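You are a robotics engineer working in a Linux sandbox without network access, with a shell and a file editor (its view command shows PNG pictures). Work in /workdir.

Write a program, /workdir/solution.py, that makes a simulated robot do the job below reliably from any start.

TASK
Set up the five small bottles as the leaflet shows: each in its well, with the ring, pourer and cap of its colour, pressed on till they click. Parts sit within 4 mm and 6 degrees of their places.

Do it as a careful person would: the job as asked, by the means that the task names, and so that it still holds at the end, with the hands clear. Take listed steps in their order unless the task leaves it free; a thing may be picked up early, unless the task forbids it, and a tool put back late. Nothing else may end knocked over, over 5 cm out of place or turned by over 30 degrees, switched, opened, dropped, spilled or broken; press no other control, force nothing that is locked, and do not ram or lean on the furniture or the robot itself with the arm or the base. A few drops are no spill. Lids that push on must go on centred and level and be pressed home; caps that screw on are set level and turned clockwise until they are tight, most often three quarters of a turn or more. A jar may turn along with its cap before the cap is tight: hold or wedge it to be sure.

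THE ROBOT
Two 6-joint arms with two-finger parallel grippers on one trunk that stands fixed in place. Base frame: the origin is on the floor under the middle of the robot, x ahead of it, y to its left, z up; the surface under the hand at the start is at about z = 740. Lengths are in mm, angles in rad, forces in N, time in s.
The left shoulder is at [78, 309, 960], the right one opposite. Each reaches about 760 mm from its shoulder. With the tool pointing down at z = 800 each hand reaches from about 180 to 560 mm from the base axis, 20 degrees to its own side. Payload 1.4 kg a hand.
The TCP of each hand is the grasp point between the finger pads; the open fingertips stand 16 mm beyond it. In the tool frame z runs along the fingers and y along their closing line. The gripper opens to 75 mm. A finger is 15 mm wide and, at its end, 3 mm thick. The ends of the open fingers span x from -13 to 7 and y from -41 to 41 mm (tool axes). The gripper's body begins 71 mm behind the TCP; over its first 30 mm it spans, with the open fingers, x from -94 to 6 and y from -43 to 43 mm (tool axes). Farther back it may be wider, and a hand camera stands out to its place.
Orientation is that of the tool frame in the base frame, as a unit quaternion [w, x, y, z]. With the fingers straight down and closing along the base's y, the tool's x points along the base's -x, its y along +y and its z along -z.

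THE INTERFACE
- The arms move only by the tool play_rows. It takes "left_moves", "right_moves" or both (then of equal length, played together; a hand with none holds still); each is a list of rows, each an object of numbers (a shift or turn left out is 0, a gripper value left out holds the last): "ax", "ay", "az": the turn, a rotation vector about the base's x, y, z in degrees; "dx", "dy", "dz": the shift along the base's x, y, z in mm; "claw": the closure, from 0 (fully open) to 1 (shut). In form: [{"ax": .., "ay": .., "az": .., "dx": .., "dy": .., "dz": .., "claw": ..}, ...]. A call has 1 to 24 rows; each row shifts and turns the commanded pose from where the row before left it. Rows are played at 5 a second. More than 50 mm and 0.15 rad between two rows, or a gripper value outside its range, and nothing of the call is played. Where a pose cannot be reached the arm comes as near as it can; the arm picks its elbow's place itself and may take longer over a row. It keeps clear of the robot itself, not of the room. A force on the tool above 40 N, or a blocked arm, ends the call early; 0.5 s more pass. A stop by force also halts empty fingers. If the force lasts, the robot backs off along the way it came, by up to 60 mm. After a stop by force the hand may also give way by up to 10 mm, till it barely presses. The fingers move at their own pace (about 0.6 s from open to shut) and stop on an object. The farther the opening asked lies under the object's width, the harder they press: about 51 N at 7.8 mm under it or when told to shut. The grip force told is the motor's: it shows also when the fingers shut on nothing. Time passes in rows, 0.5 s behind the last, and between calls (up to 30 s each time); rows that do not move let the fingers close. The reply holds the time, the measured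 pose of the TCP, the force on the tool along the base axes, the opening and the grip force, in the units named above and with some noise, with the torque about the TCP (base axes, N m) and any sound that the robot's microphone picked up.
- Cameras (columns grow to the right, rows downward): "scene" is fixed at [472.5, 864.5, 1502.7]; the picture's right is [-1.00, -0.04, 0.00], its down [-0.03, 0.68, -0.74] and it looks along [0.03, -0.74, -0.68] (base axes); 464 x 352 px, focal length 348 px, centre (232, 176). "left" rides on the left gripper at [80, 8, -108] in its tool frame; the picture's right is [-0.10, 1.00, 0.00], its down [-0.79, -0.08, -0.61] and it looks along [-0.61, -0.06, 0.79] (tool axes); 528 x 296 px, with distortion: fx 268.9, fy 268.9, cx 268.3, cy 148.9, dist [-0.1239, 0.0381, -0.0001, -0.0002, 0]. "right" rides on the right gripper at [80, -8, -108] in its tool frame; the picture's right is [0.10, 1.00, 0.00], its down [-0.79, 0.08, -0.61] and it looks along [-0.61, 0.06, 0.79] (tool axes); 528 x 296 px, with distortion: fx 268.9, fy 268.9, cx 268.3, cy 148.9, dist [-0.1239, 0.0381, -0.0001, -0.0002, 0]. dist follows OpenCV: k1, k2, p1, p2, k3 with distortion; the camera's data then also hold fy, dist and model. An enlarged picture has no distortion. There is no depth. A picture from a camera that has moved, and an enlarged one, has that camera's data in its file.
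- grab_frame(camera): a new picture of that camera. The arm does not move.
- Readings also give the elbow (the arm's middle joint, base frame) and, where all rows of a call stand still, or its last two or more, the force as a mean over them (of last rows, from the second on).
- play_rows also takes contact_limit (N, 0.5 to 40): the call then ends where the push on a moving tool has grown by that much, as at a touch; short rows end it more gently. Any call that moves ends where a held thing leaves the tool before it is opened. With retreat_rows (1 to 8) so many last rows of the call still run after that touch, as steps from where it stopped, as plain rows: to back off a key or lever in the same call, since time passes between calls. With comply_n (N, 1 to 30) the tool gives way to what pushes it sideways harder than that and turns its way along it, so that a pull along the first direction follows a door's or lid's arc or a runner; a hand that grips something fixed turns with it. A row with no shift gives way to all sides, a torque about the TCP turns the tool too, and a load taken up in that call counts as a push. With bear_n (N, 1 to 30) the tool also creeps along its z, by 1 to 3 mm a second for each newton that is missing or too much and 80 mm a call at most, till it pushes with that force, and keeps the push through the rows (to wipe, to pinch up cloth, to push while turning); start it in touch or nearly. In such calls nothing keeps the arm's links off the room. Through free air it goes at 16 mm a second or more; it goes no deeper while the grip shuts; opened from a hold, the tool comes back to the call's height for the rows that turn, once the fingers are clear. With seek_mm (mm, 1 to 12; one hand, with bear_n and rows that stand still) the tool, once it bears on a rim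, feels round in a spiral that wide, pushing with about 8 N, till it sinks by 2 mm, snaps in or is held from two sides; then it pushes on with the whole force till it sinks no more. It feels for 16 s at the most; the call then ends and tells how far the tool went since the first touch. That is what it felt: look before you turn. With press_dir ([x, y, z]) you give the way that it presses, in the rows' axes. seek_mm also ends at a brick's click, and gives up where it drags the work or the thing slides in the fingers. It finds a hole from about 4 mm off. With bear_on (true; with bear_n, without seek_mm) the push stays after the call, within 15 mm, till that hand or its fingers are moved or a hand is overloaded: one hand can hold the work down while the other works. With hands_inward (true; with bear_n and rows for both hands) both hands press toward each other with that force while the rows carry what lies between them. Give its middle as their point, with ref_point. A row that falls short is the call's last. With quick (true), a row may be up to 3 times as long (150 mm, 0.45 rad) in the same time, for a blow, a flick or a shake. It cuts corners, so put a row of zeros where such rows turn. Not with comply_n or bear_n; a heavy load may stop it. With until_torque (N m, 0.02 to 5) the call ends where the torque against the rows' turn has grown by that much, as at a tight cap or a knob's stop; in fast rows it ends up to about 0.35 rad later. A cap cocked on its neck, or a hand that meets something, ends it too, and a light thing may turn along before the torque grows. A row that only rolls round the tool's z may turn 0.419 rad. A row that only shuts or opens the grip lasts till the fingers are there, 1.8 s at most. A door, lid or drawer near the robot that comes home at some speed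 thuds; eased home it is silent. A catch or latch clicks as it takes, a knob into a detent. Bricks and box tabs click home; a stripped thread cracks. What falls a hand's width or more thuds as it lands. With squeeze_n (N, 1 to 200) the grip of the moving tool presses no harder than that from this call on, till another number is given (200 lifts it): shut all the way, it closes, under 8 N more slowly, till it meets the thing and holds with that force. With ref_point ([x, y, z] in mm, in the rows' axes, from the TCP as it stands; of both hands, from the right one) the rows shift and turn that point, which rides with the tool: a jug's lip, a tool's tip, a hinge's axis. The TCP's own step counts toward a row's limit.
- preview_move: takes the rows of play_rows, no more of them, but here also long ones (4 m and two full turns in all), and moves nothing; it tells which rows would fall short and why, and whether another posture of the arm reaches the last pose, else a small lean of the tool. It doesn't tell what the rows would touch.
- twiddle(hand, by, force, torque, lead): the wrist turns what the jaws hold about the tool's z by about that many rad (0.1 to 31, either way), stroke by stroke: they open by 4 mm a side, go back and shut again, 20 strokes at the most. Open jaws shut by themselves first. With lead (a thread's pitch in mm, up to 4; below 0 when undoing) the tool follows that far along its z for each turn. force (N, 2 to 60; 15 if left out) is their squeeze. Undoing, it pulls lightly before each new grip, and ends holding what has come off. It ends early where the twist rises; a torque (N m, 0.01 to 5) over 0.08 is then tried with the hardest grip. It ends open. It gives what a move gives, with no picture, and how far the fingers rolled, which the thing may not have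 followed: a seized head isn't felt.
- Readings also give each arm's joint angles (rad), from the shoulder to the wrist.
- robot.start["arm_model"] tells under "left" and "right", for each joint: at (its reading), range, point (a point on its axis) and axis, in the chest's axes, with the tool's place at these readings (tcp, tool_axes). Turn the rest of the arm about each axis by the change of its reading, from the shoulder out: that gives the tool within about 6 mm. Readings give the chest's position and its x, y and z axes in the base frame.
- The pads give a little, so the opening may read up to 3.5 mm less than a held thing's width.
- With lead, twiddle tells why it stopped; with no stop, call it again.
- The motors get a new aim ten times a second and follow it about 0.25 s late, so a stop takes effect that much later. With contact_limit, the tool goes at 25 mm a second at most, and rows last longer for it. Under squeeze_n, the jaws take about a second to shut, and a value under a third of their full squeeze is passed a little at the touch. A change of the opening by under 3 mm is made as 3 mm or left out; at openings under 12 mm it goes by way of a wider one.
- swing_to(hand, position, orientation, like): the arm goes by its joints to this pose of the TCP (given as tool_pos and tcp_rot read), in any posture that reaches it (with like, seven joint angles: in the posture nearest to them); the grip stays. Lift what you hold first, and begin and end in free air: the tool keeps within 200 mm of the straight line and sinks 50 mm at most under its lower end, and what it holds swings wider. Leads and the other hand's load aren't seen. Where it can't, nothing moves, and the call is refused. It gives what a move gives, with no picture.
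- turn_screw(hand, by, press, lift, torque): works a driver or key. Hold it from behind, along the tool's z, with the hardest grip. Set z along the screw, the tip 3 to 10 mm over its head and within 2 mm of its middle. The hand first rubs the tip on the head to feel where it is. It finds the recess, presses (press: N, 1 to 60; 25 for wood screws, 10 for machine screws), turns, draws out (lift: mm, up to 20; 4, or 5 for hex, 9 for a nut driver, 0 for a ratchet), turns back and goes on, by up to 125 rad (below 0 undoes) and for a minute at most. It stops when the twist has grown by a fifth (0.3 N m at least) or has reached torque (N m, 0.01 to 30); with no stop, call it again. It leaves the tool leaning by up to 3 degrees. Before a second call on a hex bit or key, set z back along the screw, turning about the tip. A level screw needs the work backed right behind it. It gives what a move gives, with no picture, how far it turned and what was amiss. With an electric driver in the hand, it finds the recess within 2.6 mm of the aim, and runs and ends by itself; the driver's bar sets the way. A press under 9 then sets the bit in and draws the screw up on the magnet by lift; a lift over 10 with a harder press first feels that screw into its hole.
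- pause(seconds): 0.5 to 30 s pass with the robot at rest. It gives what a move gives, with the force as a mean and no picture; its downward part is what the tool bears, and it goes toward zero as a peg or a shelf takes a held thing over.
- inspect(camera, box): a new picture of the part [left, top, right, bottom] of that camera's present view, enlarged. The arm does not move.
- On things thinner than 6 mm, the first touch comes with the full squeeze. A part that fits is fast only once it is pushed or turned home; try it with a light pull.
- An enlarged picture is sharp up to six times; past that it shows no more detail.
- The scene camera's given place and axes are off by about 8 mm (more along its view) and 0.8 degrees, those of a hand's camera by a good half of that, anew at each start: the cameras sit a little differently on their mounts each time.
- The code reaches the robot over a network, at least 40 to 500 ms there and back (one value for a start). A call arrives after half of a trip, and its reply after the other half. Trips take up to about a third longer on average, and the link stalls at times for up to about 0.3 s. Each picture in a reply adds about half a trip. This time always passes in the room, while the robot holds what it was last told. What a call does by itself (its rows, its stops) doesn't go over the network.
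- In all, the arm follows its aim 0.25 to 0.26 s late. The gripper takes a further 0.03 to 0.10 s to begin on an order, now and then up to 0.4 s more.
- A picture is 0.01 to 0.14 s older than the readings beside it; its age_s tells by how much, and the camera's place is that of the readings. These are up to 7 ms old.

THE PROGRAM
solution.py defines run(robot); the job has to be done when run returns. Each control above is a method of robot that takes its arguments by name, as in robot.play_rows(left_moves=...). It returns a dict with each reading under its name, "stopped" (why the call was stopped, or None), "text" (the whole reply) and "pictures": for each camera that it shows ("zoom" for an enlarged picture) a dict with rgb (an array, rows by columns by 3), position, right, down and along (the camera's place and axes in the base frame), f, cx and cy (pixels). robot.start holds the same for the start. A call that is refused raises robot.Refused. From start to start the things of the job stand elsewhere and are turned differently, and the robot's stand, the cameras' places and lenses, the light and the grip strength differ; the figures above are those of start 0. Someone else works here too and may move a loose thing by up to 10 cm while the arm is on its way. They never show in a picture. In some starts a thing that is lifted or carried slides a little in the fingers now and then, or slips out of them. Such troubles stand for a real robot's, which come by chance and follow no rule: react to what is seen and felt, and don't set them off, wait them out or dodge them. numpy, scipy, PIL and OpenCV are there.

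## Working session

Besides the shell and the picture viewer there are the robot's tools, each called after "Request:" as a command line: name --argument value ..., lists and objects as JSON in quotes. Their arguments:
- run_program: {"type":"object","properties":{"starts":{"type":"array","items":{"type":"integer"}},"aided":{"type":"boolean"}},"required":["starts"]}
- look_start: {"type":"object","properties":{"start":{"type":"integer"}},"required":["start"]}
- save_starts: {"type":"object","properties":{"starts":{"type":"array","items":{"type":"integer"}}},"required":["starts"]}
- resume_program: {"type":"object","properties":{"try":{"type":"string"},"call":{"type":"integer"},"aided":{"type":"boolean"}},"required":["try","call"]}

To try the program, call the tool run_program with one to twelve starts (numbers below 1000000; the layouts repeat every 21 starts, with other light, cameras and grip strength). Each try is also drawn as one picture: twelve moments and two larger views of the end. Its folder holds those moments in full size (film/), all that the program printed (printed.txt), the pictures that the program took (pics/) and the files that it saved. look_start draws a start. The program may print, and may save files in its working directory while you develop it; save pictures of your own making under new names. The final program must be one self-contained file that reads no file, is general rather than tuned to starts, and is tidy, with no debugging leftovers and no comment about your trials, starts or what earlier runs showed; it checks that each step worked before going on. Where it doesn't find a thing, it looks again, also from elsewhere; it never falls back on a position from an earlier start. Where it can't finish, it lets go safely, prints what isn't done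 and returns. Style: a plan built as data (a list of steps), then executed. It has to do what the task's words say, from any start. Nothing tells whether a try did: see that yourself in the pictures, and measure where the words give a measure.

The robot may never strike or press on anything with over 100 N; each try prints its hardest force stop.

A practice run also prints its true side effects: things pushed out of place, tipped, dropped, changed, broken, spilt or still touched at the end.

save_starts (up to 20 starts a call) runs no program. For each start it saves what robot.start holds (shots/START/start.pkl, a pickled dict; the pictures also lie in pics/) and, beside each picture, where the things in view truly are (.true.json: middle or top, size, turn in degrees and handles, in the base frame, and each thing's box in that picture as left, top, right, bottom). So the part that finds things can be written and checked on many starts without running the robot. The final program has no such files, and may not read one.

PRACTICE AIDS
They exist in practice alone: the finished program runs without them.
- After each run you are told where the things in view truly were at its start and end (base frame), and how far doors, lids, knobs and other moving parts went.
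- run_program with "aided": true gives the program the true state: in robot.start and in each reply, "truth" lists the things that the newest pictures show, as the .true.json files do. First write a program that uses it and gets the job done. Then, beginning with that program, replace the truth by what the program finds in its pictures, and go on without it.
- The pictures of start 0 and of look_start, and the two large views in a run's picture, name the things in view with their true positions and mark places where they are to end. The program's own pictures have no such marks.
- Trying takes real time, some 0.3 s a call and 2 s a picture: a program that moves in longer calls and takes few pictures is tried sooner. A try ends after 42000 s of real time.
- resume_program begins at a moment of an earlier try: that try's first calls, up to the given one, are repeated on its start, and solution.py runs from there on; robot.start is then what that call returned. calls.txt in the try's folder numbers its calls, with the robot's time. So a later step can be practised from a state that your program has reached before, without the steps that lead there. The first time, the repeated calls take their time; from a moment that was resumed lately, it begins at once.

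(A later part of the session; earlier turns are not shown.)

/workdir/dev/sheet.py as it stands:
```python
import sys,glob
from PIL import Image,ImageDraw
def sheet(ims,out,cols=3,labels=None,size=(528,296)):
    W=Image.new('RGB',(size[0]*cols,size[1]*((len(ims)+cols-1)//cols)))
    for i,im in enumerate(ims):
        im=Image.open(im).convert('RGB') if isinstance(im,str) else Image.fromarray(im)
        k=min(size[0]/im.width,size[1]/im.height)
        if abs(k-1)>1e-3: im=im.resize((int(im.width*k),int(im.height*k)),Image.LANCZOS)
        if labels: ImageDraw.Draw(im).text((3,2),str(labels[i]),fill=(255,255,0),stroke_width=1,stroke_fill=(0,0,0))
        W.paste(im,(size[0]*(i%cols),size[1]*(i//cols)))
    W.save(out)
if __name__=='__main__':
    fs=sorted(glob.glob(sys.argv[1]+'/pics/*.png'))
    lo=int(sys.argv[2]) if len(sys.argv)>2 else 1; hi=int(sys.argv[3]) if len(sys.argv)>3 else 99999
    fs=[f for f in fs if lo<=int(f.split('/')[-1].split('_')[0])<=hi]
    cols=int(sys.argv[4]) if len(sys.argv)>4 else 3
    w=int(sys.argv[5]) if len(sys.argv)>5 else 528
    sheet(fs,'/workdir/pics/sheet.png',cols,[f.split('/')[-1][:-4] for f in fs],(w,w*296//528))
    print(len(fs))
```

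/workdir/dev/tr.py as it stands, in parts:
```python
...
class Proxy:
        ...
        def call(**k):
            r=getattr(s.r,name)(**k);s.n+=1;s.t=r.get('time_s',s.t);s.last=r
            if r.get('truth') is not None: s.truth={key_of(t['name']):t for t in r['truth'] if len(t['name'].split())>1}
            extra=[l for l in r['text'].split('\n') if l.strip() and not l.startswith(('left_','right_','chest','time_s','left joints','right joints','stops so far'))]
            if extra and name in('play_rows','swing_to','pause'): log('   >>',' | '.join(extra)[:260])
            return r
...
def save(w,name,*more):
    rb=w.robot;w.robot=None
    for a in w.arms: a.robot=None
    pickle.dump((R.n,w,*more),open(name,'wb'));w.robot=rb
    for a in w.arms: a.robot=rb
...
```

Request:
run_program --starts '[32,34,36,37,38,39,40,42]'

```text
start 32: the program ran to its end; ended at 2155 s after 1626 calls; force stops 0; side effects: none; picture: runs/051_start32/film.png
truly, at the start (base frame, mm): small vodka bottle middle [581.0, -196.0, 817.0], turned 77.0 degrees; orange neck ring middle [405.0, 110.0, 748.0], turned 58.0 degrees; small schnapps bottle middle [484.0, 582.0, 817.0], turned 0.0 degrees; red neck ring middle [422.0, 454.0, 748.0], turned 148.0 degrees; small puree bottle middle [339.0, 136.0, 817.0], turned 135.0 degrees; purple neck ring middle [414.0, 363.0, 748.0], turned -29.0 degrees; small cordial bottle middle [505.0, 482.0, 817.0], turned -114.0 degrees; green neck ring middle [633.0, 483.0, 748.0], turned -123.0 degrees; small syrup bottle middle [551.0, 700.0, 817.0], turned -12.0 degrees; blue neck ring middle [468.0, 403.0, 748.0], turned -80.0 degrees; orange pourer middle [384.0, -191.0, 753.0], turned 34.0 degrees; orange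 dust cap middle [622.0, 381.0, 749.0], turned -37.0 degrees; red pourer middle [437.0, -51.0, 752.0], turned 67.0 degrees; red dust cap middle [367.0, 261.0, 749.0], turned 132.0 degrees; purple pourer middle [609.0, -71.0, 753.0], turned 132.0 degrees; purple dust cap middle [481.0, 276.0, 749.0], turned -174.0 degrees
truly, at the end (base frame, mm): small vodka bottle middle [585.0, 328.0, 823.0], turned 111.0 degrees; orange neck ring middle [585.0, 328.0, 880.0], turned 64.0 degrees; small schnapps bottle middle [563.0, 258.0, 823.0], turned -40.0 degrees; red neck ring middle [564.0, 258.0, 880.0], turned 121.0 degrees; small puree bottle middle [545.0, 188.0, 823.0], turned 152.0 degrees; purple neck ring middle [546.0, 188.0, 880.0], turned -51.0 degrees; small cordial bottle middle [527.0, 120.0, 823.0], turned -157.0 degrees; green neck ring middle [527.0, 119.0, 880.0], turned -164.0 degrees; small syrup bottle middle [507.0, 50.0, 823.0], turned -79.0 degrees; blue neck ring middle [507.0, 51.0, 880.0], turned -126.0 degrees; orange pourer middle [585.0, 328.0, 911.0], turned 136.0 degrees; orange dust cap middle [585.0, 328.0, 932.0], turned -154.0 degrees; red pourer middle [563.0, 258.0, 911.0], turned 162.0 degrees; red dust cap middle [563.0, 258.0, 932.0], turned 152.0 degrees; purple pourer middle [660.0, -96.0, 759.0], turned 106.0 degrees; purple dust cap middle [481.0, 276.0, 749.0], turned -174.0 degrees
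[163] the orange cap: it is not where it was
[178] the orange cap: it is not where it was
[192] the orange cap: it is not where it was
[211] the orange cap: the left arm met something
[220] the orange cap: it is not where it was
[235] the orange cap: it is not where it was
[249] the orange cap: it is not where it was
[264] the orange cap: it is not where it was
[279] the orange cap: it is not where it was
[294] the orange cap: it is not where it was
[313] the orange cap: the left arm met something
[326] the orange cap: the left arm met something
[335] the orange cap: it is not where it was
[350] the orange cap: it is not where it was
[365] the orange cap: it is not where it was
[413] the red bottle: the left arm was stopped: stopped in row 3 (left hand): the held thing left the tool; the commanded pose is now the measured one
[460] the purple bottle: it is not before the fingers
[497] the green bottle: it is not before the fingers
[889] the purple pourer: it lies differently now
[950] the purple pourer: it comes to lie no better
[971] the purple pourer: it lies differently now
[985] the purple pourer: the right arm met something
[994] the purple pourer: it is not where it was
[1125] the purple pourer: it is not where it was
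[1147] the purple pourer: it is not where it was
[1169] the purple pourer: it is not where it was
[1190] the purple pourer: it is not where it was
[1212] the purple pourer: it is not where it was
[1234] the purple pourer: it is not where it was
[1256] the purple pourer: it is not where it was
[1278] the purple pourer: it is not where it was
[1300] the purple pourer: it is not where it was
[1322] the purple pourer: it is not where it was
[1383] the orange cap did not go in; lining it up again
[1384] the orange cap: the left arm did not arrive
[1626] Not done: the purple pourer, the purple cap
calls 1626 sim 2154 real 1678 cpu 92

start 34: the program ran to its end; ended at 1632 s after 1251 calls; force stops 0; side effects: none; picture: runs/051_start34/film.png
truly, at the start (base frame, mm): small vodka bottle middle [422.0, -396.0, 817.0], turned -163.0 degrees; orange neck ring middle [386.0, -12.0, 748.0], turned 141.0 degrees; small schnapps bottle middle [658.0, 225.0, 817.0], turned 107.0 degrees; red neck ring middle [407.0, 279.0, 748.0], turned 58.0 degrees; small puree bottle middle [433.0, -233.0, 817.0], turned -120.0 degrees; purple neck ring middle [634.0, -240.0, 748.0], turned -3.0 degrees; small cordial bottle middle [433.0, 91.0, 817.0], turned 0.0 degrees; green neck ring middle [700.0, 316.0, 748.0], turned -152.0 degrees; small syrup bottle middle [664.0, 430.0, 817.0], turned 121.0 degrees; blue neck ring middle [456.0, 213.0, 748.0], turned 42.0 degrees; orange pourer middle [268.0, -368.0, 752.0], turned -100.0 degrees; orange dust cap middle [469.0, 404.0, 749.0], turned 58.0 degrees; red pourer middle [237.0, -144.0, 752.0], turned -120.0 degrees; red dust cap middle [338.0, 131.0, 749.0], turned -129.0 degrees; purple pourer middle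 [221.0, -243.0, 752.0], turned 174.0 degrees; purple dust cap middle [372.0, 180.0, 749.0], turned 128.0 degrees
truly, at the end (base frame, mm): small vodka bottle middle [582.0, 186.0, 823.0], turned -97.0 degrees; orange neck ring middle [583.0, 186.0, 880.0], turned 173.0 degrees; small schnapps bottle middle [564.0, 118.0, 823.0], turned 93.0 degrees; red neck ring middle [564.0, 117.0, 880.0], turned 45.0 degrees; small puree bottle middle [545.0, 48.0, 823.0], turned -96.0 degrees; purple neck ring middle [544.0, 47.0, 880.0], turned 35.0 degrees; small cordial bottle middle [528.0, -20.0, 823.0], turned -4.0 degrees; green neck ring middle [528.0, -21.0, 880.0], turned 177.0 degrees; small syrup bottle middle [508.0, -91.0, 823.0], turned 67.0 degrees; blue neck ring middle [507.0, -91.0, 880.0], turned 13.0 degrees; orange pourer middle [582.0, 186.0, 911.0], turned -137.0 degrees; orange dust cap middle [582.0, 186.0, 932.0], turned -173.0 degrees; red pourer middle [564.0, 118.0, 911.0], turned -149.0 degrees; red dust cap middle [564.0, 118.0, 932.0], turned 156.0 degrees; purple pourer middle [545.0, 48.0, 911.0], turned -176.0 degrees; purple dust cap middle [545.0, 48.0, 932.0], turned 131.0 degrees
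[439] the purple ring: it is not before the fingers
[776] the green pourer: it lies differently now
[852] the blue pourer: it lies differently now
[930] the orange cap did not go in; lining it up again
[931] the orange cap: the left arm did not arrive
[1251] All five bottles are set up.
calls 1251 sim 1632 real 1387 cpu 49

start 36: the program ran to its end; ended at 1643 s after 1220 calls; force stops 0; side effects: none; picture: runs/051_start36/film.png
truly, at the start (base frame, mm): small vodka bottle middle [447.0, -363.0, 817.0], turned 107.0 degrees; orange neck ring middle [391.0, 73.0, 748.0], turned 118.0 degrees; small schnapps bottle middle [455.0, 417.0, 817.0], turned -117.0 degrees; red neck ring middle [323.0, 279.0, 748.0], turned 28.0 degrees; small puree bottle middle [505.0, -293.0, 817.0], turned 123.0 degrees; purple neck ring middle [316.0, 101.0, 748.0], turned 29.0 degrees; small cordial bottle middle [441.0, 295.0, 817.0], turned 149.0 degrees; green neck ring middle [413.0, 222.0, 748.0], turned -42.0 degrees; small syrup bottle middle [562.0, 408.0, 817.0], turned 150.0 degrees; blue neck ring middle [372.0, 380.0, 748.0], turned 156.0 degrees; orange pourer middle [379.0, -109.0, 752.0], turned -131.0 degrees; orange dust cap middle [675.0, 274.0, 749.0], turned -53.0 degrees; red dust cap middle [327.0, 209.0, 749.0], turned 5.0 degrees; purple pourer middle [482.0, -201.0, 753.0], turned 32.0 degrees; purple dust cap middle [390.0, -11.0, 749.0], turned 53.0 degrees; green pourer middle [257.0, 18.0, 753.0], turned 112.0 degrees
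truly, at the end (base frame, mm): small vodka bottle middle [548.0, 222.0, 823.0], turned 168.0 degrees; orange neck ring middle [548.0, 222.0, 880.0], turned 124.0 degrees; small schnapps bottle middle [528.0, 153.0, 823.0], turned -151.0 degrees; red neck ring middle [529.0, 153.0, 880.0], turned 46.0 degrees; small puree bottle middle [510.0, 82.0, 823.0], turned 167.0 degrees; purple neck ring middle [509.0, 81.0, 880.0], turned 11.0 degrees; small cordial bottle middle [491.0, 14.0, 823.0], turned 116.0 degrees; green neck ring middle [491.0, 14.0, 880.0], turned -64.0 degrees; small syrup bottle middle [473.0, -55.0, 823.0], turned 97.0 degrees; blue neck ring middle [473.0, -54.0, 880.0], turned 92.0 degrees; orange pourer middle [548.0, 222.0, 911.0], turned -143.0 degrees; orange dust cap middle [548.0, 222.0, 932.0], turned 148.0 degrees; red pourer middle [528.0, 153.0, 911.0], turned -102.0 degrees; red dust cap middle [528.0, 153.0, 932.0], turned 166.0 degrees; purple pourer middle [510.0, 82.0, 911.0], turned -153.0 degrees; purple dust cap middle [510.0, 82.0, 932.0], turned -129.0 degrees
[710] the green pourer: the right arm was stopped: stopped in row 4 (right hand): the held thing left the tool; the commanded pose is now the measured one
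[917] the orange cap did not go in; lining it up again
[937] the orange cap did not go in; lining it up again
[1220] All five bottles are set up.
calls 1220 sim 1643 real 1410 cpu 54

start 37: the program ran to its end; ended at 1538 s after 1178 calls; force stops 0; side effects: none; picture: runs/051_start37/film.png
truly, at the start (base frame, mm): small vodka bottle middle [414.0, -173.0, 817.0], turned 171.0 degrees; orange neck ring middle [366.0, 210.0, 748.0], turned 119.0 degrees; small schnapps bottle middle [487.0, 484.0, 817.0], turned 127.0 degrees; red neck ring middle [400.0, 442.0, 748.0], turned 2.0 degrees; small puree bottle middle [532.0, -93.0, 817.0], turned -76.0 degrees; purple neck ring middle [405.0, 107.0, 748.0], turned -117.0 degrees; small cordial bottle middle [609.0, 568.0, 817.0], turned -63.0 degrees; green neck ring middle [395.0, 275.0, 748.0], turned -40.0 degrees; small syrup bottle middle [631.0, 461.0, 817.0], turned 119.0 degrees; blue neck ring middle [479.0, 320.0, 748.0], turned -164.0 degrees; orange pourer middle [441.0, -46.0, 753.0], turned 115.0 degrees; orange dust cap middle [341.0, 130.0, 749.0], turned 178.0 degrees; red pourer middle [275.0, 110.0, 752.0], turned 93.0 degrees; red dust cap middle [447.0, 246.0, 749.0], turned 83.0 degrees; purple pourer middle [369.0, -83.0, 753.0], turned 100.0 degrees; purple dust cap middle [348.0, 319.0, 749.0], turned 40.0 degrees
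truly, at the end (base frame, mm): small vodka bottle middle [582.0, 328.0, 823.0], turned -133.0 degrees; orange neck ring middle [583.0, 329.0, 880.0], turned 139.0 degrees; small schnapps bottle middle [564.0, 259.0, 823.0], turned 99.0 degrees; red neck ring middle [563.0, 259.0, 880.0], turned -45.0 degrees; small puree bottle middle [545.0, 189.0, 823.0], turned -50.0 degrees; purple neck ring middle [546.0, 189.0, 880.0], turned -101.0 degrees; small cordial bottle middle [527.0, 120.0, 823.0], turned -111.0 degrees; green neck ring middle [527.0, 120.0, 880.0], turned -58.0 degrees; small syrup bottle middle [508.0, 51.0, 823.0], turned 73.0 degrees; blue neck ring middle [507.0, 51.0, 880.0], turned 163.0 degrees; orange pourer middle [582.0, 328.0, 911.0], turned 170.0 degrees; orange dust cap middle [582.0, 328.0, 932.0], turned -157.0 degrees; red pourer middle [564.0, 259.0, 911.0], turned 163.0 degrees; red dust cap middle [564.0, 259.0, 932.0], turned 174.0 degrees; purple pourer middle [545.0, 189.0, 911.0], turned 154.0 degrees; purple dust cap middle [545.0, 189.0, 932.0], turned 164.0 degrees
[590] the purple pourer: it lies differently now
[609] the purple pourer: it lies differently now
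[959] the green cap: the left arm met something
[1033] the green cap: it comes to lie no better
[1178] All five bottles are set up.
calls 1178 sim 1538 real 1340 cpu 59

start 38: the program ran to its end; ended at 1856 s after 1194 calls; force stops 0; side effects: none; picture: runs/051_start38/film.png
truly, at the start (base frame, mm): small vodka bottle middle [541.0, -329.0, 817.0], turned -122.0 degrees; orange neck ring middle [453.0, 222.0, 748.0], turned -167.0 degrees; small schnapps bottle middle [690.0, 456.0, 817.0], turned 51.0 degrees; red neck ring middle [563.0, 302.0, 748.0], turned -59.0 degrees; small puree bottle middle [494.0, -228.0, 817.0], turned -83.0 degrees; purple neck ring middle [348.0, 169.0, 748.0], turned 91.0 degrees; small cordial bottle middle [423.0, 328.0, 817.0], turned -74.0 degrees; green neck ring middle [536.0, 403.0, 748.0], turned -120.0 degrees; small syrup bottle middle [677.0, 306.0, 817.0], turned -13.0 degrees; blue neck ring middle [395.0, 117.0, 748.0], turned 7.0 degrees; orange dust cap middle [490.0, 283.0, 749.0], turned -34.0 degrees; red pourer middle [413.0, -176.0, 753.0], turned -143.0 degrees; red dust cap middle [273.0, -51.0, 749.0], turned -156.0 degrees; purple pourer middle [266.0, -345.0, 753.0], turned -87.0 degrees; purple dust cap middle [631.0, 237.0, 749.0], turned -174.0 degrees; green pourer middle [585.0, -176.0, 753.0], turned 76.0 degrees
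truly, at the end (base frame, mm): small vodka bottle middle [583.0, 186.0, 823.0], turned -75.0 degrees; orange neck ring middle [584.0, 186.0, 880.0], turned -169.0 degrees; small schnapps bottle middle [564.0, 117.0, 823.0], turned 16.0 degrees; red neck ring middle [563.0, 117.0, 880.0], turned -79.0 degrees; small puree bottle middle [545.0, 47.0, 823.0], turned -56.0 degrees; purple neck ring middle [544.0, 46.0, 880.0], turned 70.0 degrees; small cordial bottle middle [526.0, -22.0, 823.0], turned -114.0 degrees; green neck ring middle [527.0, -22.0, 880.0], turned -166.0 degrees; small syrup bottle middle [508.0, -91.0, 823.0], turned -55.0 degrees; blue neck ring middle [509.0, -90.0, 880.0], turned -19.0 degrees; orange pourer middle [583.0, 186.0, 911.0], turned -138.0 degrees; orange dust cap middle [583.0, 186.0, 932.0], turned 169.0 degrees; red pourer middle [564.0, 117.0, 911.0], turned 167.0 degrees; red dust cap middle [564.0, 117.0, 932.0], turned -178.0 degrees; purple pourer middle [545.0, 47.0, 911.0], turned -145.0 degrees; purple dust cap middle [545.0, 47.0, 932.0], turned -38.0 degrees
[211] the red bottle: the fingers did not close on it as they should
[545] the orange pourer: it lies differently now
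[998] the purple cap: the fingers did not close on it as they should
[1194] All five bottles are set up.
calls 1194 sim 1856 real 1460 cpu 50

start 39: the program ran to its end; ended at 1386 s after 1139 calls; force stops 0; side effects: none; picture: runs/051_start39/film.png
truly, at the start (base frame, mm): small vodka bottle middle [494.0, -381.0, 817.0], turned -176.0 degrees; orange neck ring middle [378.0, 102.0, 748.0], turned -93.0 degrees; small schnapps bottle middle [617.0, 482.0, 817.0], turned -47.0 degrees; red neck ring middle [429.0, 171.0, 748.0], turned -174.0 degrees; small puree bottle middle [377.0, -381.0, 817.0], turned -113.0 degrees; purple neck ring middle [427.0, 61.0, 748.0], turned -42.0 degrees; small cordial bottle middle [654.0, 359.0, 817.0], turned -148.0 degrees; green neck ring middle [350.0, -34.0, 748.0], turned 108.0 degrees; small syrup bottle middle [490.0, 364.0, 817.0], turned -76.0 degrees; blue neck ring middle [473.0, 272.0, 748.0], turned -166.0 degrees; orange pourer middle [335.0, -295.0, 753.0], turned 130.0 degrees; orange dust cap middle [334.0, 181.0, 749.0], turned -54.0 degrees; red pourer middle [254.0, -407.0, 753.0], turned 12.0 degrees; red dust cap middle [270.0, -9.0, 749.0], turned -148.0 degrees; purple pourer middle [398.0, -193.0, 753.0], turned -31.0 degrees; purple dust cap middle [608.0, 148.0, 749.0], turned -133.0 degrees
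truly, at the end (base frame, mm): small vodka bottle middle [548.0, 149.0, 823.0], turned -108.0 degrees; orange neck ring middle [549.0, 149.0, 880.0], turned -79.0 degrees; small schnapps bottle middle [528.0, 81.0, 823.0], turned -91.0 degrees; red neck ring middle [529.0, 81.0, 880.0], turned -176.0 degrees; small puree bottle middle [510.0, 11.0, 823.0], turned -67.0 degrees; purple neck ring middle [511.0, 10.0, 880.0], turned -41.0 degrees; small cordial bottle middle [492.0, -57.0, 823.0], turned 155.0 degrees; green neck ring middle [491.0, -58.0, 880.0], turned 103.0 degrees; small syrup bottle middle [473.0, -126.0, 823.0], turned -127.0 degrees; blue neck ring middle [472.0, -126.0, 880.0], turned 153.0 degrees; orange pourer middle [548.0, 149.0, 911.0], turned 178.0 degrees; orange dust cap middle [548.0, 149.0, 932.0], turned 170.0 degrees; red pourer middle [528.0, 81.0, 911.0], turned -141.0 degrees; red dust cap middle [528.0, 81.0, 932.0], turned 165.0 degrees; purple pourer middle [510.0, 11.0, 911.0], turned -179.0 degrees; purple dust cap middle [510.0, 11.0, 932.0], turned 123.0 degrees
[172] the purple cap: the left arm met something
[185] the purple cap: the left arm met something
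[198] the purple cap: the left arm met something
[211] the purple cap: the left arm met something
[224] the purple cap: the left arm met something
[237] the purple cap: the left arm met something
[250] the purple cap: the left arm met something
[1012] the green cap: it is not before the fingers
[1018] the green cap: it is not where it was
[1139] All five bottles are set up.
calls 1139 sim 1386 real 1207 cpu 55

start 40: the program ran to its end; ended at 1484 s after 1151 calls; force stops 0; side effects: none; picture: runs/051_start40/film.png
truly, at the start (base frame, mm): small vodka bottle middle [504.0, -382.0, 817.0], turned -10.0 degrees; orange neck ring middle [655.0, 319.0, 748.0], turned 132.0 degrees; small schnapps bottle middle [394.0, 356.0, 817.0], turned -28.0 degrees; red neck ring middle [564.0, 502.0, 748.0], turned 127.0 degrees; small puree bottle middle [558.0, -229.0, 817.0], turned -49.0 degrees; purple neck ring middle [519.0, -137.0, 748.0], turned -77.0 degrees; small cordial bottle middle [543.0, 395.0, 817.0], turned 0.0 degrees; green neck ring middle [642.0, 243.0, 748.0], turned 6.0 degrees; small syrup bottle middle [450.0, 265.0, 817.0], turned 61.0 degrees; blue neck ring middle [378.0, 126.0, 748.0], turned 120.0 degrees; orange pourer middle [461.0, -180.0, 753.0], turned -4.0 degrees; orange dust cap middle [384.0, 243.0, 749.0], turned -53.0 degrees; red pourer middle [424.0, -257.0, 753.0], turned 45.0 degrees; red dust cap middle [332.0, 221.0, 749.0], turned -61.0 degrees; purple pourer middle [328.0, 72.0, 753.0], turned 113.0 degrees; purple dust cap middle [240.0, -41.0, 749.0], turned -117.0 degrees
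truly, at the end (base frame, mm): small vodka bottle middle [547.0, 221.0, 823.0], turned 55.0 degrees; orange neck ring middle [548.0, 221.0, 880.0], turned 120.0 degrees; small schnapps bottle middle [528.0, 152.0, 823.0], turned -59.0 degrees; red neck ring middle [527.0, 151.0, 880.0], turned 87.0 degrees; small puree bottle middle [510.0, 81.0, 823.0], turned -16.0 degrees; purple neck ring middle [510.0, 82.0, 880.0], turned -100.0 degrees; small cordial bottle middle [492.0, 14.0, 823.0], turned -45.0 degrees; green neck ring middle [492.0, 14.0, 880.0], turned -1.0 degrees; small syrup bottle middle [472.0, -56.0, 823.0], turned 27.0 degrees; blue neck ring middle [471.0, -56.0, 880.0], turned 107.0 degrees; orange pourer middle [547.0, 221.0, 911.0], turned -136.0 degrees; orange dust cap middle [547.0, 221.0, 932.0], turned 170.0 degrees; red pourer middle [528.0, 152.0, 911.0], turned -115.0 degrees; red dust cap middle [528.0, 152.0, 932.0], turned 180.0 degrees; purple pourer middle [510.0, 81.0, 911.0], turned 137.0 degrees; purple dust cap middle [510.0, 81.0, 932.0], turned 175.0 degrees
[991] the green cap: it is not before the fingers
[1151] All five bottles are set up.
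calls 1151 sim 1484 real 1280 cpu 52

start 42: the program ran to its end; ended at 9897 s after 7005 calls; force stops 0; side effects: pr ring vodka on the floor; picture: runs/051_start42/film.png
truly, at the start (base frame, mm): small vodka bottle middle [493.0, -267.0, 817.0], turned 54.0 degrees; orange neck ring middle [729.0, 266.0, 748.0], turned 53.0 degrees; small schnapps bottle middle [478.0, 210.0, 817.0], turned 88.0 degrees; red neck ring middle [790.0, 394.0, 748.0], turned -34.0 degrees; small puree bottle middle [563.0, -225.0, 817.0], turned 180.0 degrees; purple neck ring middle [382.0, 52.0, 748.0], turned -104.0 degrees; small cordial bottle middle [584.0, 357.0, 817.0], turned 92.0 degrees; green neck ring middle [443.0, 374.0, 748.0], turned -179.0 degrees; small syrup bottle middle [551.0, 459.0, 817.0], turned -14.0 degrees; blue neck ring middle [436.0, 114.0, 748.0], turned -150.0 degrees; orange pourer middle [269.0, -133.0, 752.0], turned 102.0 degrees; orange dust cap middle [728.0, 338.0, 749.0], turned 66.0 degrees; red pourer middle [337.0, -302.0, 753.0], turned 111.0 degrees; red dust cap middle [490.0, 65.0, 749.0], turned 176.0 degrees; purple pourer middle [499.0, -152.0, 753.0], turned -172.0 degrees; purple dust cap middle [452.0, 491.0, 749.0], turned 74.0 degrees
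truly, at the end (base frame, mm): small vodka bottle middle [617.0, 222.0, 823.0], turned 85.0 degrees; small schnapps bottle middle [599.0, 153.0, 823.0], turned 84.0 degrees; red neck ring middle [599.0, 152.0, 880.0], turned 163.0 degrees; small puree bottle middle [582.0, 81.0, 823.0], turned -158.0 degrees; purple neck ring middle [582.0, 81.0, 880.0], turned -88.0 degrees; small cordial bottle middle [562.0, 14.0, 823.0], turned 56.0 degrees; green neck ring middle [562.0, 15.0, 880.0], turned 146.0 degrees; small syrup bottle middle [543.0, -55.0, 823.0], turned -68.0 degrees; blue neck ring middle [544.0, -55.0, 880.0], turned -171.0 degrees; orange pourer middle [269.0, -133.0, 752.0], turned 102.0 degrees; orange dust cap middle [681.0, 316.0, 748.0], turned -9.0 degrees; red pourer middle [349.0, -302.0, 758.0], turned 51.0 degrees; red dust cap middle [490.0, 65.0, 749.0], turned 176.0 degrees; purple pourer middle [582.0, 81.0, 911.0], turned 57.0 degrees; purple dust cap middle [582.0, 81.0, 932.0], turned 157.0 degrees; green pourer middle [562.0, 14.0, 911.0], turned -175.0 degrees
he orange ring: it is nowhere to be seen
[598] the orange ring: it is nowhere to be seen
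[809] the orange ring: it is nowhere to be seen
[1014] the orange ring: it is nowhere to be seen
[1209] the orange ring: it is nowhere to be seen
[1404] the orange ring: it is nowhere to be seen
[1599] the orange ring: it is nowhere to be seen
[1794] the orange ring: it is nowhere to be seen
[1988] the orange ring: it is nowhere to be seen
[2183] the orange ring: it is nowhere to be seen
[2378] the orange ring: it is nowhere to be seen
[2572] the orange ring: it is nowhere to be seen
[2769] the orange ring: it is nowhere to be seen
[2965] the orange ring: it is nowhere to be seen
[3092] the purple bottle did not go in; lining it up again
[3115] the purple bottle did not go in; lining it up again
[3408] the orange ring: it is nowhere to be seen
[3594] the orange ring: it is nowhere to be seen
[3781] the orange ring: it is nowhere to be seen
[3968] the orange ring: it is nowhere to be seen
[4154] the orange ring: it is nowhere to be seen
[4179] the red ring: it lies differently now
[4556] the orange ring: it is nowhere to be seen
[4742] the orange ring: it is nowhere to be seen
[4928] the orange ring: it is nowhere to be seen
[5114] the orange ring: it is nowhere to be seen
[5301] the orange ring: it is nowhere to be seen
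[5487] the orange ring: it is nowhere to be seen
[5674] the orange ring: it is nowhere to be seen
[5860] the orange ring: it is nowhere to be seen
[6047] the orange ring: it is nowhere to be seen
[6233] the orange ring: it is nowhere to be seen
[6247] the red pourer: the right arm met something
[6256] the red pourer: it is not where it was
[6283] the red pourer: it is not where it was
[6310] the red pourer: it is not where it was
[6337] the red pourer: it is not where it was
[6497] the blue pourer: it lies differently now
[6528] the blue pourer: it lies differently now
[6602] the red pourer: it is not where it was
[6629] the red pourer: it is not where it was
[6656] the red pourer: it is not where it was
[6683] the red pourer: it is not where it was
[6710] the red pourer: it is not where it was
[6737] the red pourer: it is not where it was
[6764] the red pourer: it is not where it was
[6792] the red pourer: it is not where it was
[6819] the red pourer: it is not where it was
[6846] the red pourer: it is not where it was
[7005] Not done: the orange ring, the orange pourer, the red pourer, the orange cap, the red cap
calls 7005 sim 9897 real 5938 cpu 241
```

```bash
cd /workdir; head -48 runs/051_start42/trace.txt | cut -c1-170; echo; awk '$1>=6233 && $1<=6290' runs/051_start42/trace.txt | cut -c1-170
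```

```text
 153   134 rack [591.7  82.6] -104.99276102448012 lost []
 153   134 ===== move_aside ('ring', 'orange') real 181
 153   134 drag
 158   163  measure ring [738.1 265.6 740. ] ax [  0   0 100] mis 0.18 cov 108 was [738.3 267.  740. ]
 161   167  last look [  7.5  76.6  38.1  27.5  91.5 -87.3]
 162   167     refind ring d [-0.1 -6.   1.1] tilt 0.3 mis 0.06 cov 118
 162   167  drift [-0.1 -6.   1.1]
 171   181 drag
 175   190     refind ring None
 175   190  measure None was [720.1 234.4 740. ]
 177   190 !! the orange ring: it is not where it was
 177   190 search ('ring', 'orange')
 387   482 !! the orange ring: it is nowhere to be seen
 387   482 search ('ring', 'orange')
 598   777 !! the orange ring: it is nowhere to be seen
 598   777 search ('ring', 'orange')
 809  1084 !! the orange ring: it is nowhere to be seen
 809  1084 search ('ring', 'orange')
 932  1258    >> heard: thud, thud
 933  1259    >> heard: thud
1014  1375 !! the orange ring: it is nowhere to be seen
1014  1375 ===== move_aside ('ring', 'orange') real 1287
1014  1375 search ('ring', 'orange')
1209  1654 !! the orange ring: it is nowhere to be seen
1209  1654 search ('ring', 'orange')
1404  1932 !! the orange ring: it is nowhere to be seen
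1404  1932 search ('ring', 'orange')
1599  2209 !! the orange ring: it is nowhere to be seen
1599  2209 search ('ring', 'orange')
1794  2488 !! the orange ring: it is nowhere to be seen
1794  2488 search ('ring', 'orange')
1988  2766 !! the orange ring: it is nowhere to be seen
1988  2766 ===== move_aside ('ring', 'orange') real 2052
1988  2766 search ('ring', 'orange')
2183  3044 !! the orange ring: it is nowhere to be seen
2183  3044 search ('ring', 'orange')
2378  3322 !! the orange ring: it is nowhere to be seen
2378  3322 search ('ring', 'orange')
2572  3598 !! the orange ring: it is nowhere to be seen
2572  3598 search ('ring', 'orange')
2769  3875 !! the orange ring: it is nowhere to be seen
2769  3875 search ('ring', 'orange')
2965  4153 !! the orange ring: it is nowhere to be seen
2965  4153 ===== fit ('bottle', 'orange') real 2762
2965  4153 pick ('bottle', 'orange') left 70 c0.9 gap42 
2970  4164  measure bottle [ 503.9 -268.6  740. ] ax [  0   0 100] mis 0.03 cov 230 was [ 502.  -266.9  740. ]
2973  4167  last look [51.9 61.7 53.6 -5.6 88.2 -0.1]
2983  4178  reached err [-0.   0.6 -6.6] turn 1.4

6233  8943 !! the orange ring: it is nowhere to be seen
6233  8943 ===== fit ('pourer', 'orange') real 5326
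6233  8943 ===== fit ('pourer', 'red') real 5326
6233  8943 pick ('pourer', 'red') right -80 c1.4 gap27 relay
6237  8950     refind pourer d [-0.  0.  0.] tilt 0.2 mis 0.23 cov 96
6237  8950  measure pourer [ 358.  -301.6  755.8] ax [-94  16 -31] mis 0.23 cov 96 was [ 356.6 -302.8  755.8]
6239  8953  last look [  1.1   9.1 145.7   0.7  96.1  14.1]
6240  8953     refind pourer d [-0.   0.2  0.1] tilt 0.1 mis 0.20 cov 101
6247  8962 !! the red pourer: the right arm met something
6250  8966 pick ('pourer', 'red') right -108 c1.5 gap27 relay
6254  8971     refind pourer d [ 4.5  0.8 -0.1] tilt 0.9 mis 0.74 cov 29
6254  8971  measure None was [ 358.  -301.6  755.8]
6256  8971 !! the red pourer: it is not where it was
6256  8971 search ('pourer', 'red')
6277  8993  found pourer [ 367.6 -303.9  755.8] ax [-71  63 -31] mis 0.39 cov 94
6277  8993 pick ('pourer', 'red') right -108 c1.2 gap34 relay
6281  9000     refind pourer d [ 0.3  1.  -0.9] tilt 2.8 mis 0.80 cov 22
6281  9000  measure None was [ 367.6 -303.9  755.8]
6283  9000 !! the red pourer: it is not where it was
6283  9000 search ('pourer', 'red')
```

```bash
cd /workdir && cat > dev/pv.py <<'EOF'
"""python3 dev/pv.py rundir call... : sheet of the pictures taken at (dev) calls; film:N for a film frame"""
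import sys,glob,re
from sheet import sheet
d='/workdir/runs/'+sys.argv[1];calls=[l for l in open(d+'/calls.txt')]
pics=sorted(glob.glob(d+'/pics/*.png'),key=lambda f:int(f.split('/')[-1].split('_')[0]))
print(calls[:3],len(calls),len(pics),[p.split('/')[-1] for p in pics[:6]])
EOF
cd dev; python3 pv.py 051_start42; sed -n '158,178p' ../runs/051_start42/calls.txt | cut -c1-150; ls ../runs/051_start42/pics | sort -n | awk -F_ '$1>=150 && $1<=185' | grep png | tr '\n' ' '; ls ../runs/051_start42/film
```

```text
['1 3.0 s play_rows\n', '2 6.4 s play_rows\n', '3 7.5 s play_rows\n'] 7005 2706 ['000_scene.png', '000_left.png', '000_right.png', '005_left.png', '006_zoom.png', '007_zoom.png']
158 162.7 s inspect
159 162.9 s grab_frame
160 164.7 s play_rows
161 166.8 s play_rows
162 166.9 s inspect
163 168.0 s play_rows
164 169.5 s play_rows
165 170.4 s play_rows
166 171.2 s play_rows
167 172.1 s play_rows
168 173.0 s play_rows
169 174.7 s play_rows
170 179.3 s play_rows
171 181.0 s play_rows
172 183.1 s play_rows
173 183.9 s swing_to
174 190.5 s play_rows
175 190.6 s inspect
176 190.8 s grab_frame
177 190.9 s inspect
178 193.8 s play_rows
150_zoom.png 151_zoom.png 155_right.png 156_zoom.png 160_right.png 161_zoom.png 162_zoom.png 165_right.png 166_zoom.png 167_zoom.png 171_right.png 172_zoom.png 179_zoom.png 180_left.png 183_zoom.png 00_0s.png
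01_98s.png
02_468s.png
03_890s.png
04_1679s.png
05_2544s.png
06_3473s.png
07_4272s.png
08_5821s.png
09_7152s.png
10_9252s.png
11_9897s.png
```

```bash
cd /workdir && cat > dev/pv.py <<'EOF'
"""python3 dev/pv.py rundir item... : sheet of the pictures taken at these calls (a-b for a range); fN for a film frame"""
import sys,glob,re,os
from sheet import sheet
d='/workdir/runs/'+sys.argv[1];calls=[l.split() for l in open(d+'/calls.txt')]
pics=[p for p in sorted(glob.glob(d+'/pics/*.png'),key=lambda f:int(f.split('/')[-1].split('_')[0])) if not p.split('/')[-1].startswith('000_')]
at=dict(zip([int(c[0]) for c in calls if c[-1] in('inspect','grab_frame')][-len(pics):],pics))
fs,ls=[],[]
for it in sys.argv[2:]:
    if it[0]=='f': fs+=sorted(glob.glob(d+'/film/%02d_*'%int(it[1:])));ls.append(fs[-1].split('/')[-1]);continue
    a,b=(list(map(int,it.split('-')))*2)[:2] if '-' not in it else map(int,it.split('-'))
    for c in range(a,b+1):
        if c in at: fs.append(at[c]);ls.append(c)
w=int(os.environ.get('W',400));sheet(fs,'/workdir/pics/sheet.png',int(os.environ.get('C',3)),ls,(w,w*296//528));print(ls)
EOF
cd dev; python3 pv.py 051_start42 158-183 6237 6240 6254
```

```text
[158, 159, 162, 175, 176, 177, 180, 181, 182, 6237, 6240, 6254]
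```

View /workdir/pics/sheet.png

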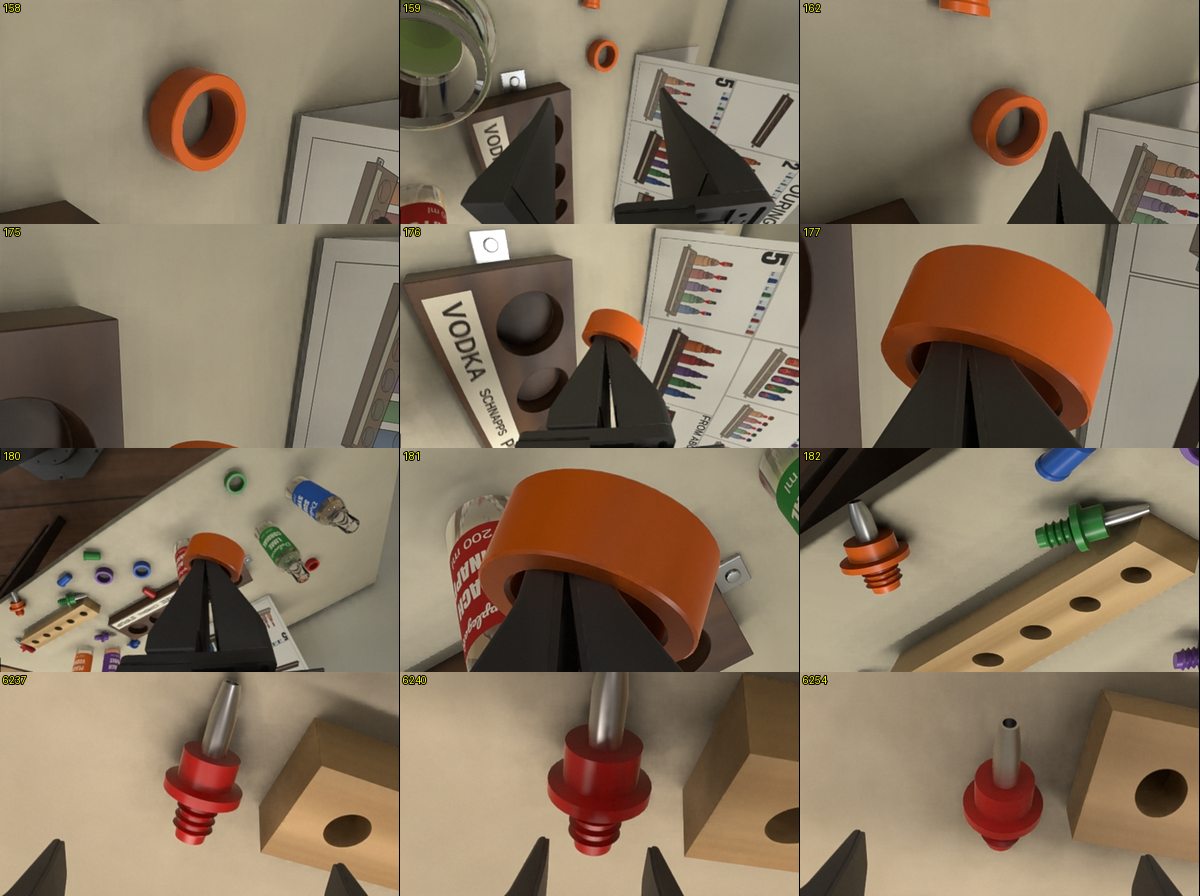

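```bash
cd /workdir; head -40 runs/051_start32/trace.txt | cut -c1-150; echo; awk '$1>=876 && $1<=1000' runs/051_start32/trace.txt | grep -v "refind" | cut -c1-150; cd dev; python3 pv.py 051_start32 152-163 171-177
```

```text
 157   143 rack [540.7 189.1] -104.61115891880353 lost []
 157   143 ===== move_aside ('cap', 'orange') real 182
 157   143 pick ('cap', 'orange') left 0e c4.9 gap49 relay
 161   165     refind cap d [ 1.7 -4.4 -0.4] tilt 0.6 mis 0.54 cov 46
 161   165  measure None was [602.4 391.4 749.3]
 163   165 !! the orange cap: it is not where it was
 163   165 search ('cap', 'orange')
 172   174  found cap [602.2 391.7 749.3] ax [ 80 -60  -3] mis 0.03 cov 77
 172   174 pick ('cap', 'orange') left 0e c4.9 gap49 relay
 176   182     refind cap d [ 2.  -5.  -0.3] tilt 1.0 mis 0.58 cov 47
 176   182  measure None was [602.2 391.7 749.3]
 178   182 !! the orange cap: it is not where it was
 178   182 search ('cap', 'orange')
 186   190  found cap [602.5 390.9 749.3] ax [ 80 -60  -3] mis 0.03 cov 76
 186   190 pick ('cap', 'orange') left 0e c5.0 gap49 relay
 190   197     refind cap d [ 1.4 -4.9 -0.3] tilt 1.0 mis 0.56 cov 45
 190   197  measure None was [602.5 390.9 749.3]
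 192   197 !! the orange cap: it is not where it was
 192   197 search ('cap', 'orange')
 201   206  found cap [602.3 391.7 749.3] ax [ 80 -60  -3] mis 0.04 cov 77
 201   206 pick ('cap', 'orange') left 0e c4.9 gap49 relay
 205   214     refind cap d [ 1.1 -2.5 -1.6] tilt 1.0 mis 0.44 cov 44
 205   214  measure cap [603.6 389.4 749.3] ax [ 79 -62  -3] mis 0.44 cov 44 was [602.3 391.7 749.3]
 208   217  last look [ -2.8  60.1  59.5  39.1 112.7  44.4]
 209   217     refind cap d [-0.7 -1.9 -1.9] tilt 0.0 mis 0.03 cov 34
 211   220 !! the orange cap: the left arm met something
 214   224 pick ('cap', 'orange') left 0e c6.1 gap42 relay
 218   228     refind cap d [ 0.4 -2.5 -0.3] tilt 0.3 mis 0.53 cov 50
 218   228  measure None was [603.6 389.4 749.3]
 220   228 !! the orange cap: it is not where it was
 220   228 ===== move_aside ('cap', 'orange') real 231
 220   228 search ('cap', 'orange')
 229   237  found cap [602.1 391.7 749.3] ax [ 80 -60  -3] mis 0.03 cov 77
 229   237 pick ('cap', 'orange') left 0e c5.9 gap49 relay
 233   244     refind cap d [ 1.7 -4.1 -0.3] tilt 0.9 mis 0.58 cov 42
 233   244  measure None was [602.1 391.7 749.3]
 235   244 !! the orange cap: it is not where it was
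 235   244 search ('cap', 'orange')
 243   253  found cap [603.  391.  749.3] ax [ 80 -60  -3] mis 0.03 cov 77
 243   253 pick ('cap', 'orange') left 0e c6.0 gap49 relay

 876  1082    push 12 [553.1 257.  924.9]
 877  1083    push 16 [552.3 256.8 923.6]
 878  1084    >> heard: snap
 878  1084    push 20 [551.4 256.9 921. ]
 881  1088 ===== fit ('pourer', 'purple') real 902
 881  1088 pick ('pourer', 'purple') right 90 c4.0 gap40 
 887  1100  measure pourer [601.4 -83.8 755.8] ax [-47  83 -31] mis 0.05 cov 128 was [611.2 -78.2 755.8]
 889  1102  measure pourer [601.4 -83.9 755.8] ax [-47  83 -31] mis 0.05 cov 131 was [601.4 -83.8 755.8]
 889  1102 !! the purple pourer: it lies differently now
 889  1102 drag
 894  1112  measure pourer [602.9 -85.7 755.8] ax [-46  83 -31] mis 0.28 cov 86 was [601.4 -83.9 755.8]
 896  1116  last look [13.5 68.1 43.8 49.7 88.1 87.1]
 901  1125 drag
 906  1135  measure pourer [607.9 -76.  755.8] ax [-51  81 -31] mis 0.04 cov 94 was [596.6 -50.3 755.8]
 908  1137  measure pourer [608.  -75.7 755.8] ax [-51  80 -31] mis 0.04 cov 131 was [607.9 -76.  755.8]
 910  1140  last look [ 24.6  55.   76.1  18.6  91.9 -83.3]
 917  1151 drag
 921  1159  measure pourer [625.6 -56.7 755.8] ax [-85  43 -31] mis 0.21 cov 72 was [590.  -44.5 755.8]
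 923  1160  measure pourer [624.9 -56.8 755.8] ax [-85  43 -31] mis 0.23 cov 86 was [625.6 -56.7 755.8]
 925  1167  last look [ 28.7  67.7  50.9  28.3  91.6 -83.7]
 935  1183 drag
 939  1188  measure pourer [613.6 -72.3 755.8] ax [-48  82 -31] mis 0.04 cov 111 was [606.9 -88.  755.8]
 941  1189  measure pourer [613.5 -72.3 755.8] ax [-48  82 -31] mis 0.04 cov 119 was [613.6 -72.3 755.8]
 944  1198  last look [14.3 58.1 69.7 22.4 86.6 87.7]
 950  1208 !! the purple pourer: it comes to lie no better
 950  1208 drag
 954  1214  measure pourer [627.6 -57.1 755.8] ax [-76  58 -31] mis 0.32 cov 65 was [586.  -49.2 755.8]
 956  1216  measure pourer [626.4 -57.2 755.8] ax [-76  58 -31] mis 0.29 cov 79 was [627.6 -57.1 755.8]
 958  1217  measure pourer [626.8 -57.2 755.8] ax [-76  57 -31] mis 0.29 cov 81 was [626.4 -57.2 755.8]
 960  1224  last look [ 29.4  67.8  50.9  28.7  91.6 -83.5]
 965  1234 pick ('pourer', 'purple') right 81 c3.3 gap40 
 969  1239  measure pourer [634.7 -75.3 755.8] ax [-93  22 -31] mis 0.08 cov 133 was [620.5 -92.7 755.8]
 971  1241  measure pourer [634.6 -75.4 755.8] ax [-93  22 -31] mis 0.07 cov 139 was [634.7 -75.3 755.8]
 971  1241 !! the purple pourer: it lies differently now
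 971  1241 pick ('pourer', 'purple') right -60 c4.4 gap23 relay
 975  1249  measure pourer [635.3 -79.2 755.8] ax [-92  23 -31] mis 0.17 cov 88 was [634.6 -75.4 755.8]
 977  1252  last look [ 27.3  61.7  65.4  13.  119.   32.7]
 985  1261 !! the purple pourer: the right arm met something
 988  1264 pick ('pourer', 'purple') right -60 c4.5 gap27 relay
 992  1269  measure None was [635.3 -79.2 755.8]
 994  1269 !! the purple pourer: it is not where it was
 994  1269 ===== fit ('pourer', 'green') real 1046
 994  1269 pick ('pourer', 'green') right 90 c2.5 gap40 
 998  1277  measure pourer [260.9  24.2 755.8] ax [-45  84 -31] mis 0.04 cov 122 was [261.9  25.1 755.8]
1000  1281  last look [ 67.5  66.   52.6  80.7  96.  -45.2]
[152, 155, 156, 161, 162, 163, 171, 172, 176, 177]
```

View /workdir/pics/sheet.png

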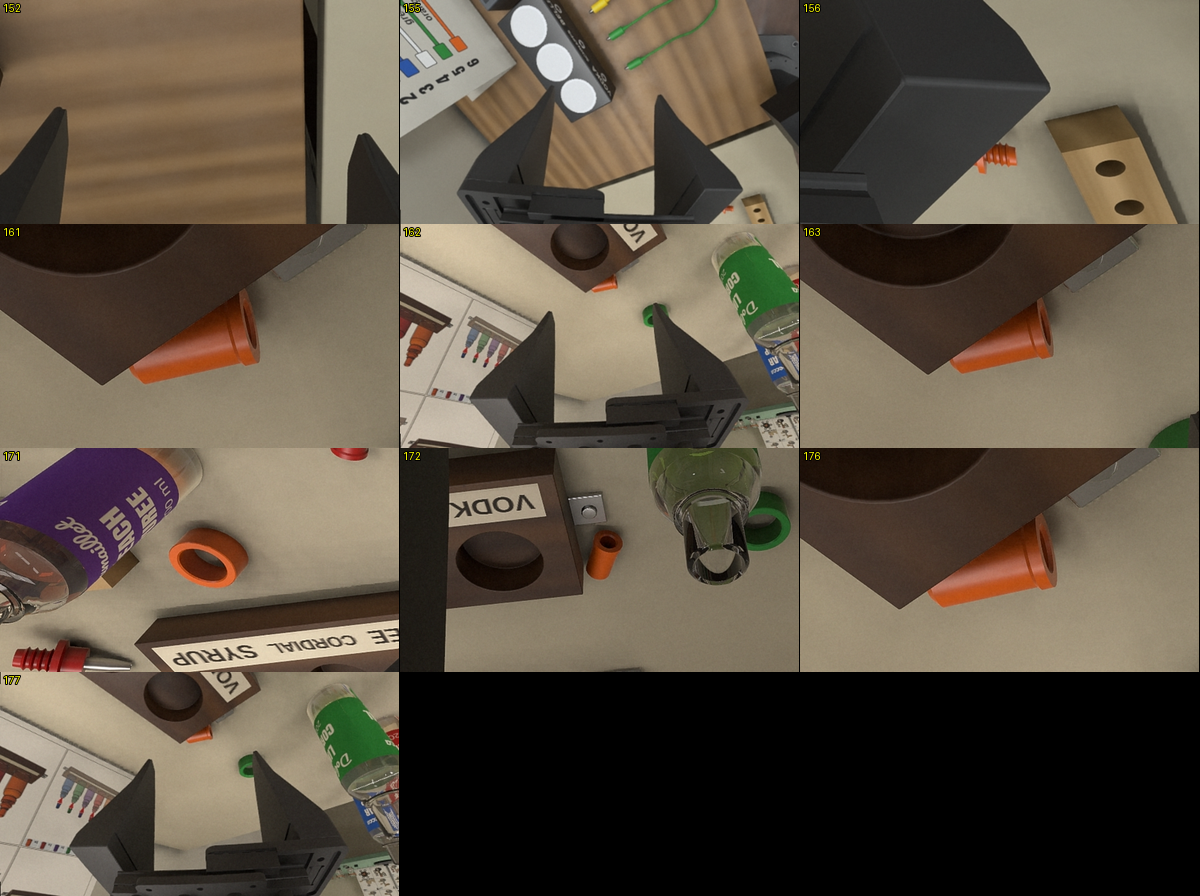

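```bash
cd /workdir && head -22 runs/051_start39/trace.txt | cut -c1-150; awk '$1>=945 && $1<=1036' runs/051_start37/trace.txt | grep -v "refind\|last look\|reached" | cut -c1-150; cd dev; python3 pv.py 051_start32 887 897 906 911 921 926 >/dev/null; cp ../pics/sheet.png ../pics/a.png; python3 pv.py 051_start39 160-170 >/dev/null;  cp ../pics/sheet.png ../pics/b.png; python3 pv.py 051_start37 948-958; python3 -c "
from PIL import Image
ims=[Image.open('../pics/'+n+'.png') for n in ('a','b','sheet')]
W=Image.new('RGB',(1200,sum(i.height for i in ims)));y=0
for i in ims: W.paste(i,(0,y));y+=i.height
W.save('../pics/sheet.png')"
```

```text
 162   118 rack [518.1  16.5] -104.66013253706214 lost []
 162   118 ===== move_aside ('cap', 'purple') real 176
 162   118 pick ('cap', 'purple') left 0e c6.4 gap42 relay
 166   149     refind cap d [ 0.1 -2.7  0.1] tilt 0.3 mis 0.30 cov 50
 166   149  measure cap [624.5 163.1 749.3] ax [-68 -73  -3] mis 0.30 cov 50 was [624.4 165.9 749.3]
 169   152  last look [ 13.4  58.3  64.2  31.8  82.5 -10. ]
 170   152     refind cap d [-0.7  0.1 -1.3] tilt 0.6 mis 0.00 cov 38
 172   155 !! the purple cap: the left arm met something
 175   158 pick ('cap', 'purple') left 0e c6.8 gap42 relay
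 179   163     refind cap d [0.3 1.7 0. ] tilt 0.1 mis 0.30 cov 50
 179   163  measure cap [624.8 164.8 749.3] ax [-68 -73  -3] mis 0.30 cov 50 was [624.5 163.1 749.3]
 182   166  last look [ 13.5  58.5  64.2  31.6  82.6 -10. ]
 183   166     refind cap d [-0.7 -1.4 -0.8] tilt 0.6 mis 0.00 cov 38
 185   169 !! the purple cap: the left arm met something
 188   172 pick ('cap', 'purple') left 0e c7.6 gap42 relay
 192   176     refind cap d [-0.1 -0.   0. ] tilt 0.2 mis 0.30 cov 50
 192   176  measure cap [624.7 164.8 749.3] ax [-68 -73  -3] mis 0.30 cov 50 was [624.8 164.8 749.3]
 195   179  last look [13.4 56.9 66.5 30.9 82.6 -9.9]
 196   179     refind cap d [-0.9 -1.7 -0.8] tilt 0.6 mis 0.06 cov 38
 198   182 !! the purple cap: the left arm met something
 201   186 pick ('cap', 'purple') left 0e c8.6 gap42 relay
 205   190     refind cap d [ 0.  -0.2  0.1] tilt 0.1 mis 0.29 cov 50
 945  1212    >> heard: snap
 945  1212    push 16 [535.1 181.7 944.2]
 948  1216 ===== fit ('cap', 'green') real 1120
 948  1216 pick ('cap', 'green') left -55 c8.4 gap35 relay
 952  1222  measure cap [718.6 401.  749.3] ax [-99 -10  -3] mis 0.11 cov 81 was [719.1 401.6 749.3]
 959  1230 !! the green cap: the left arm met something
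 962  1234 drag
 966  1242  measure cap [718.2 401.6 749.3] ax [-99 -11  -3] mis 0.11 cov 84 was [718.6 401.  749.3]
 974  1256 drag
 978  1264  measure cap [718.4 418.  749.3] ax [-98 -19  -3] mis 0.04 cov 74 was [712.  437.  749.3]
 980  1265  measure cap [718.4 418.  749.3] ax [-98 -19  -3] mis 0.03 cov 74 was [718.4 418.  749.3]
 993  1291 drag
 997  1296  measure cap [719.  427.4 749.3] ax [-100    6   -3] mis 0.03 cov 48 was [658.3 439.9 749.3]
 999  1297  measure cap [719.9 427.1 749.3] ax [-100    5   -3] mis 0.05 cov 71 was [719.  427.4 749.3]
1001  1298  measure cap [719.9 427.1 749.3] ax [-100    5   -3] mis 0.05 cov 73 was [719.9 427.1 749.3]
1004  1302  drift [ 1.3 -3.2 -0.7]
1014  1321 drag
1018  1327  measure cap [717.5 445.3 749.3] ax [-96  27  -3] mis 0.08 cov 32 was [670.8 468.3 749.3]
1020  1329  measure cap [717.1 445.2 749.3] ax [-96  28  -3] mis 0.06 cov 85 was [717.5 445.3 749.3]
1033  1354 !! the green cap: it comes to lie no better
1033  1354 pick ('cap', 'green') left -55 c3.3 gap35 relay
[952, 955]
```

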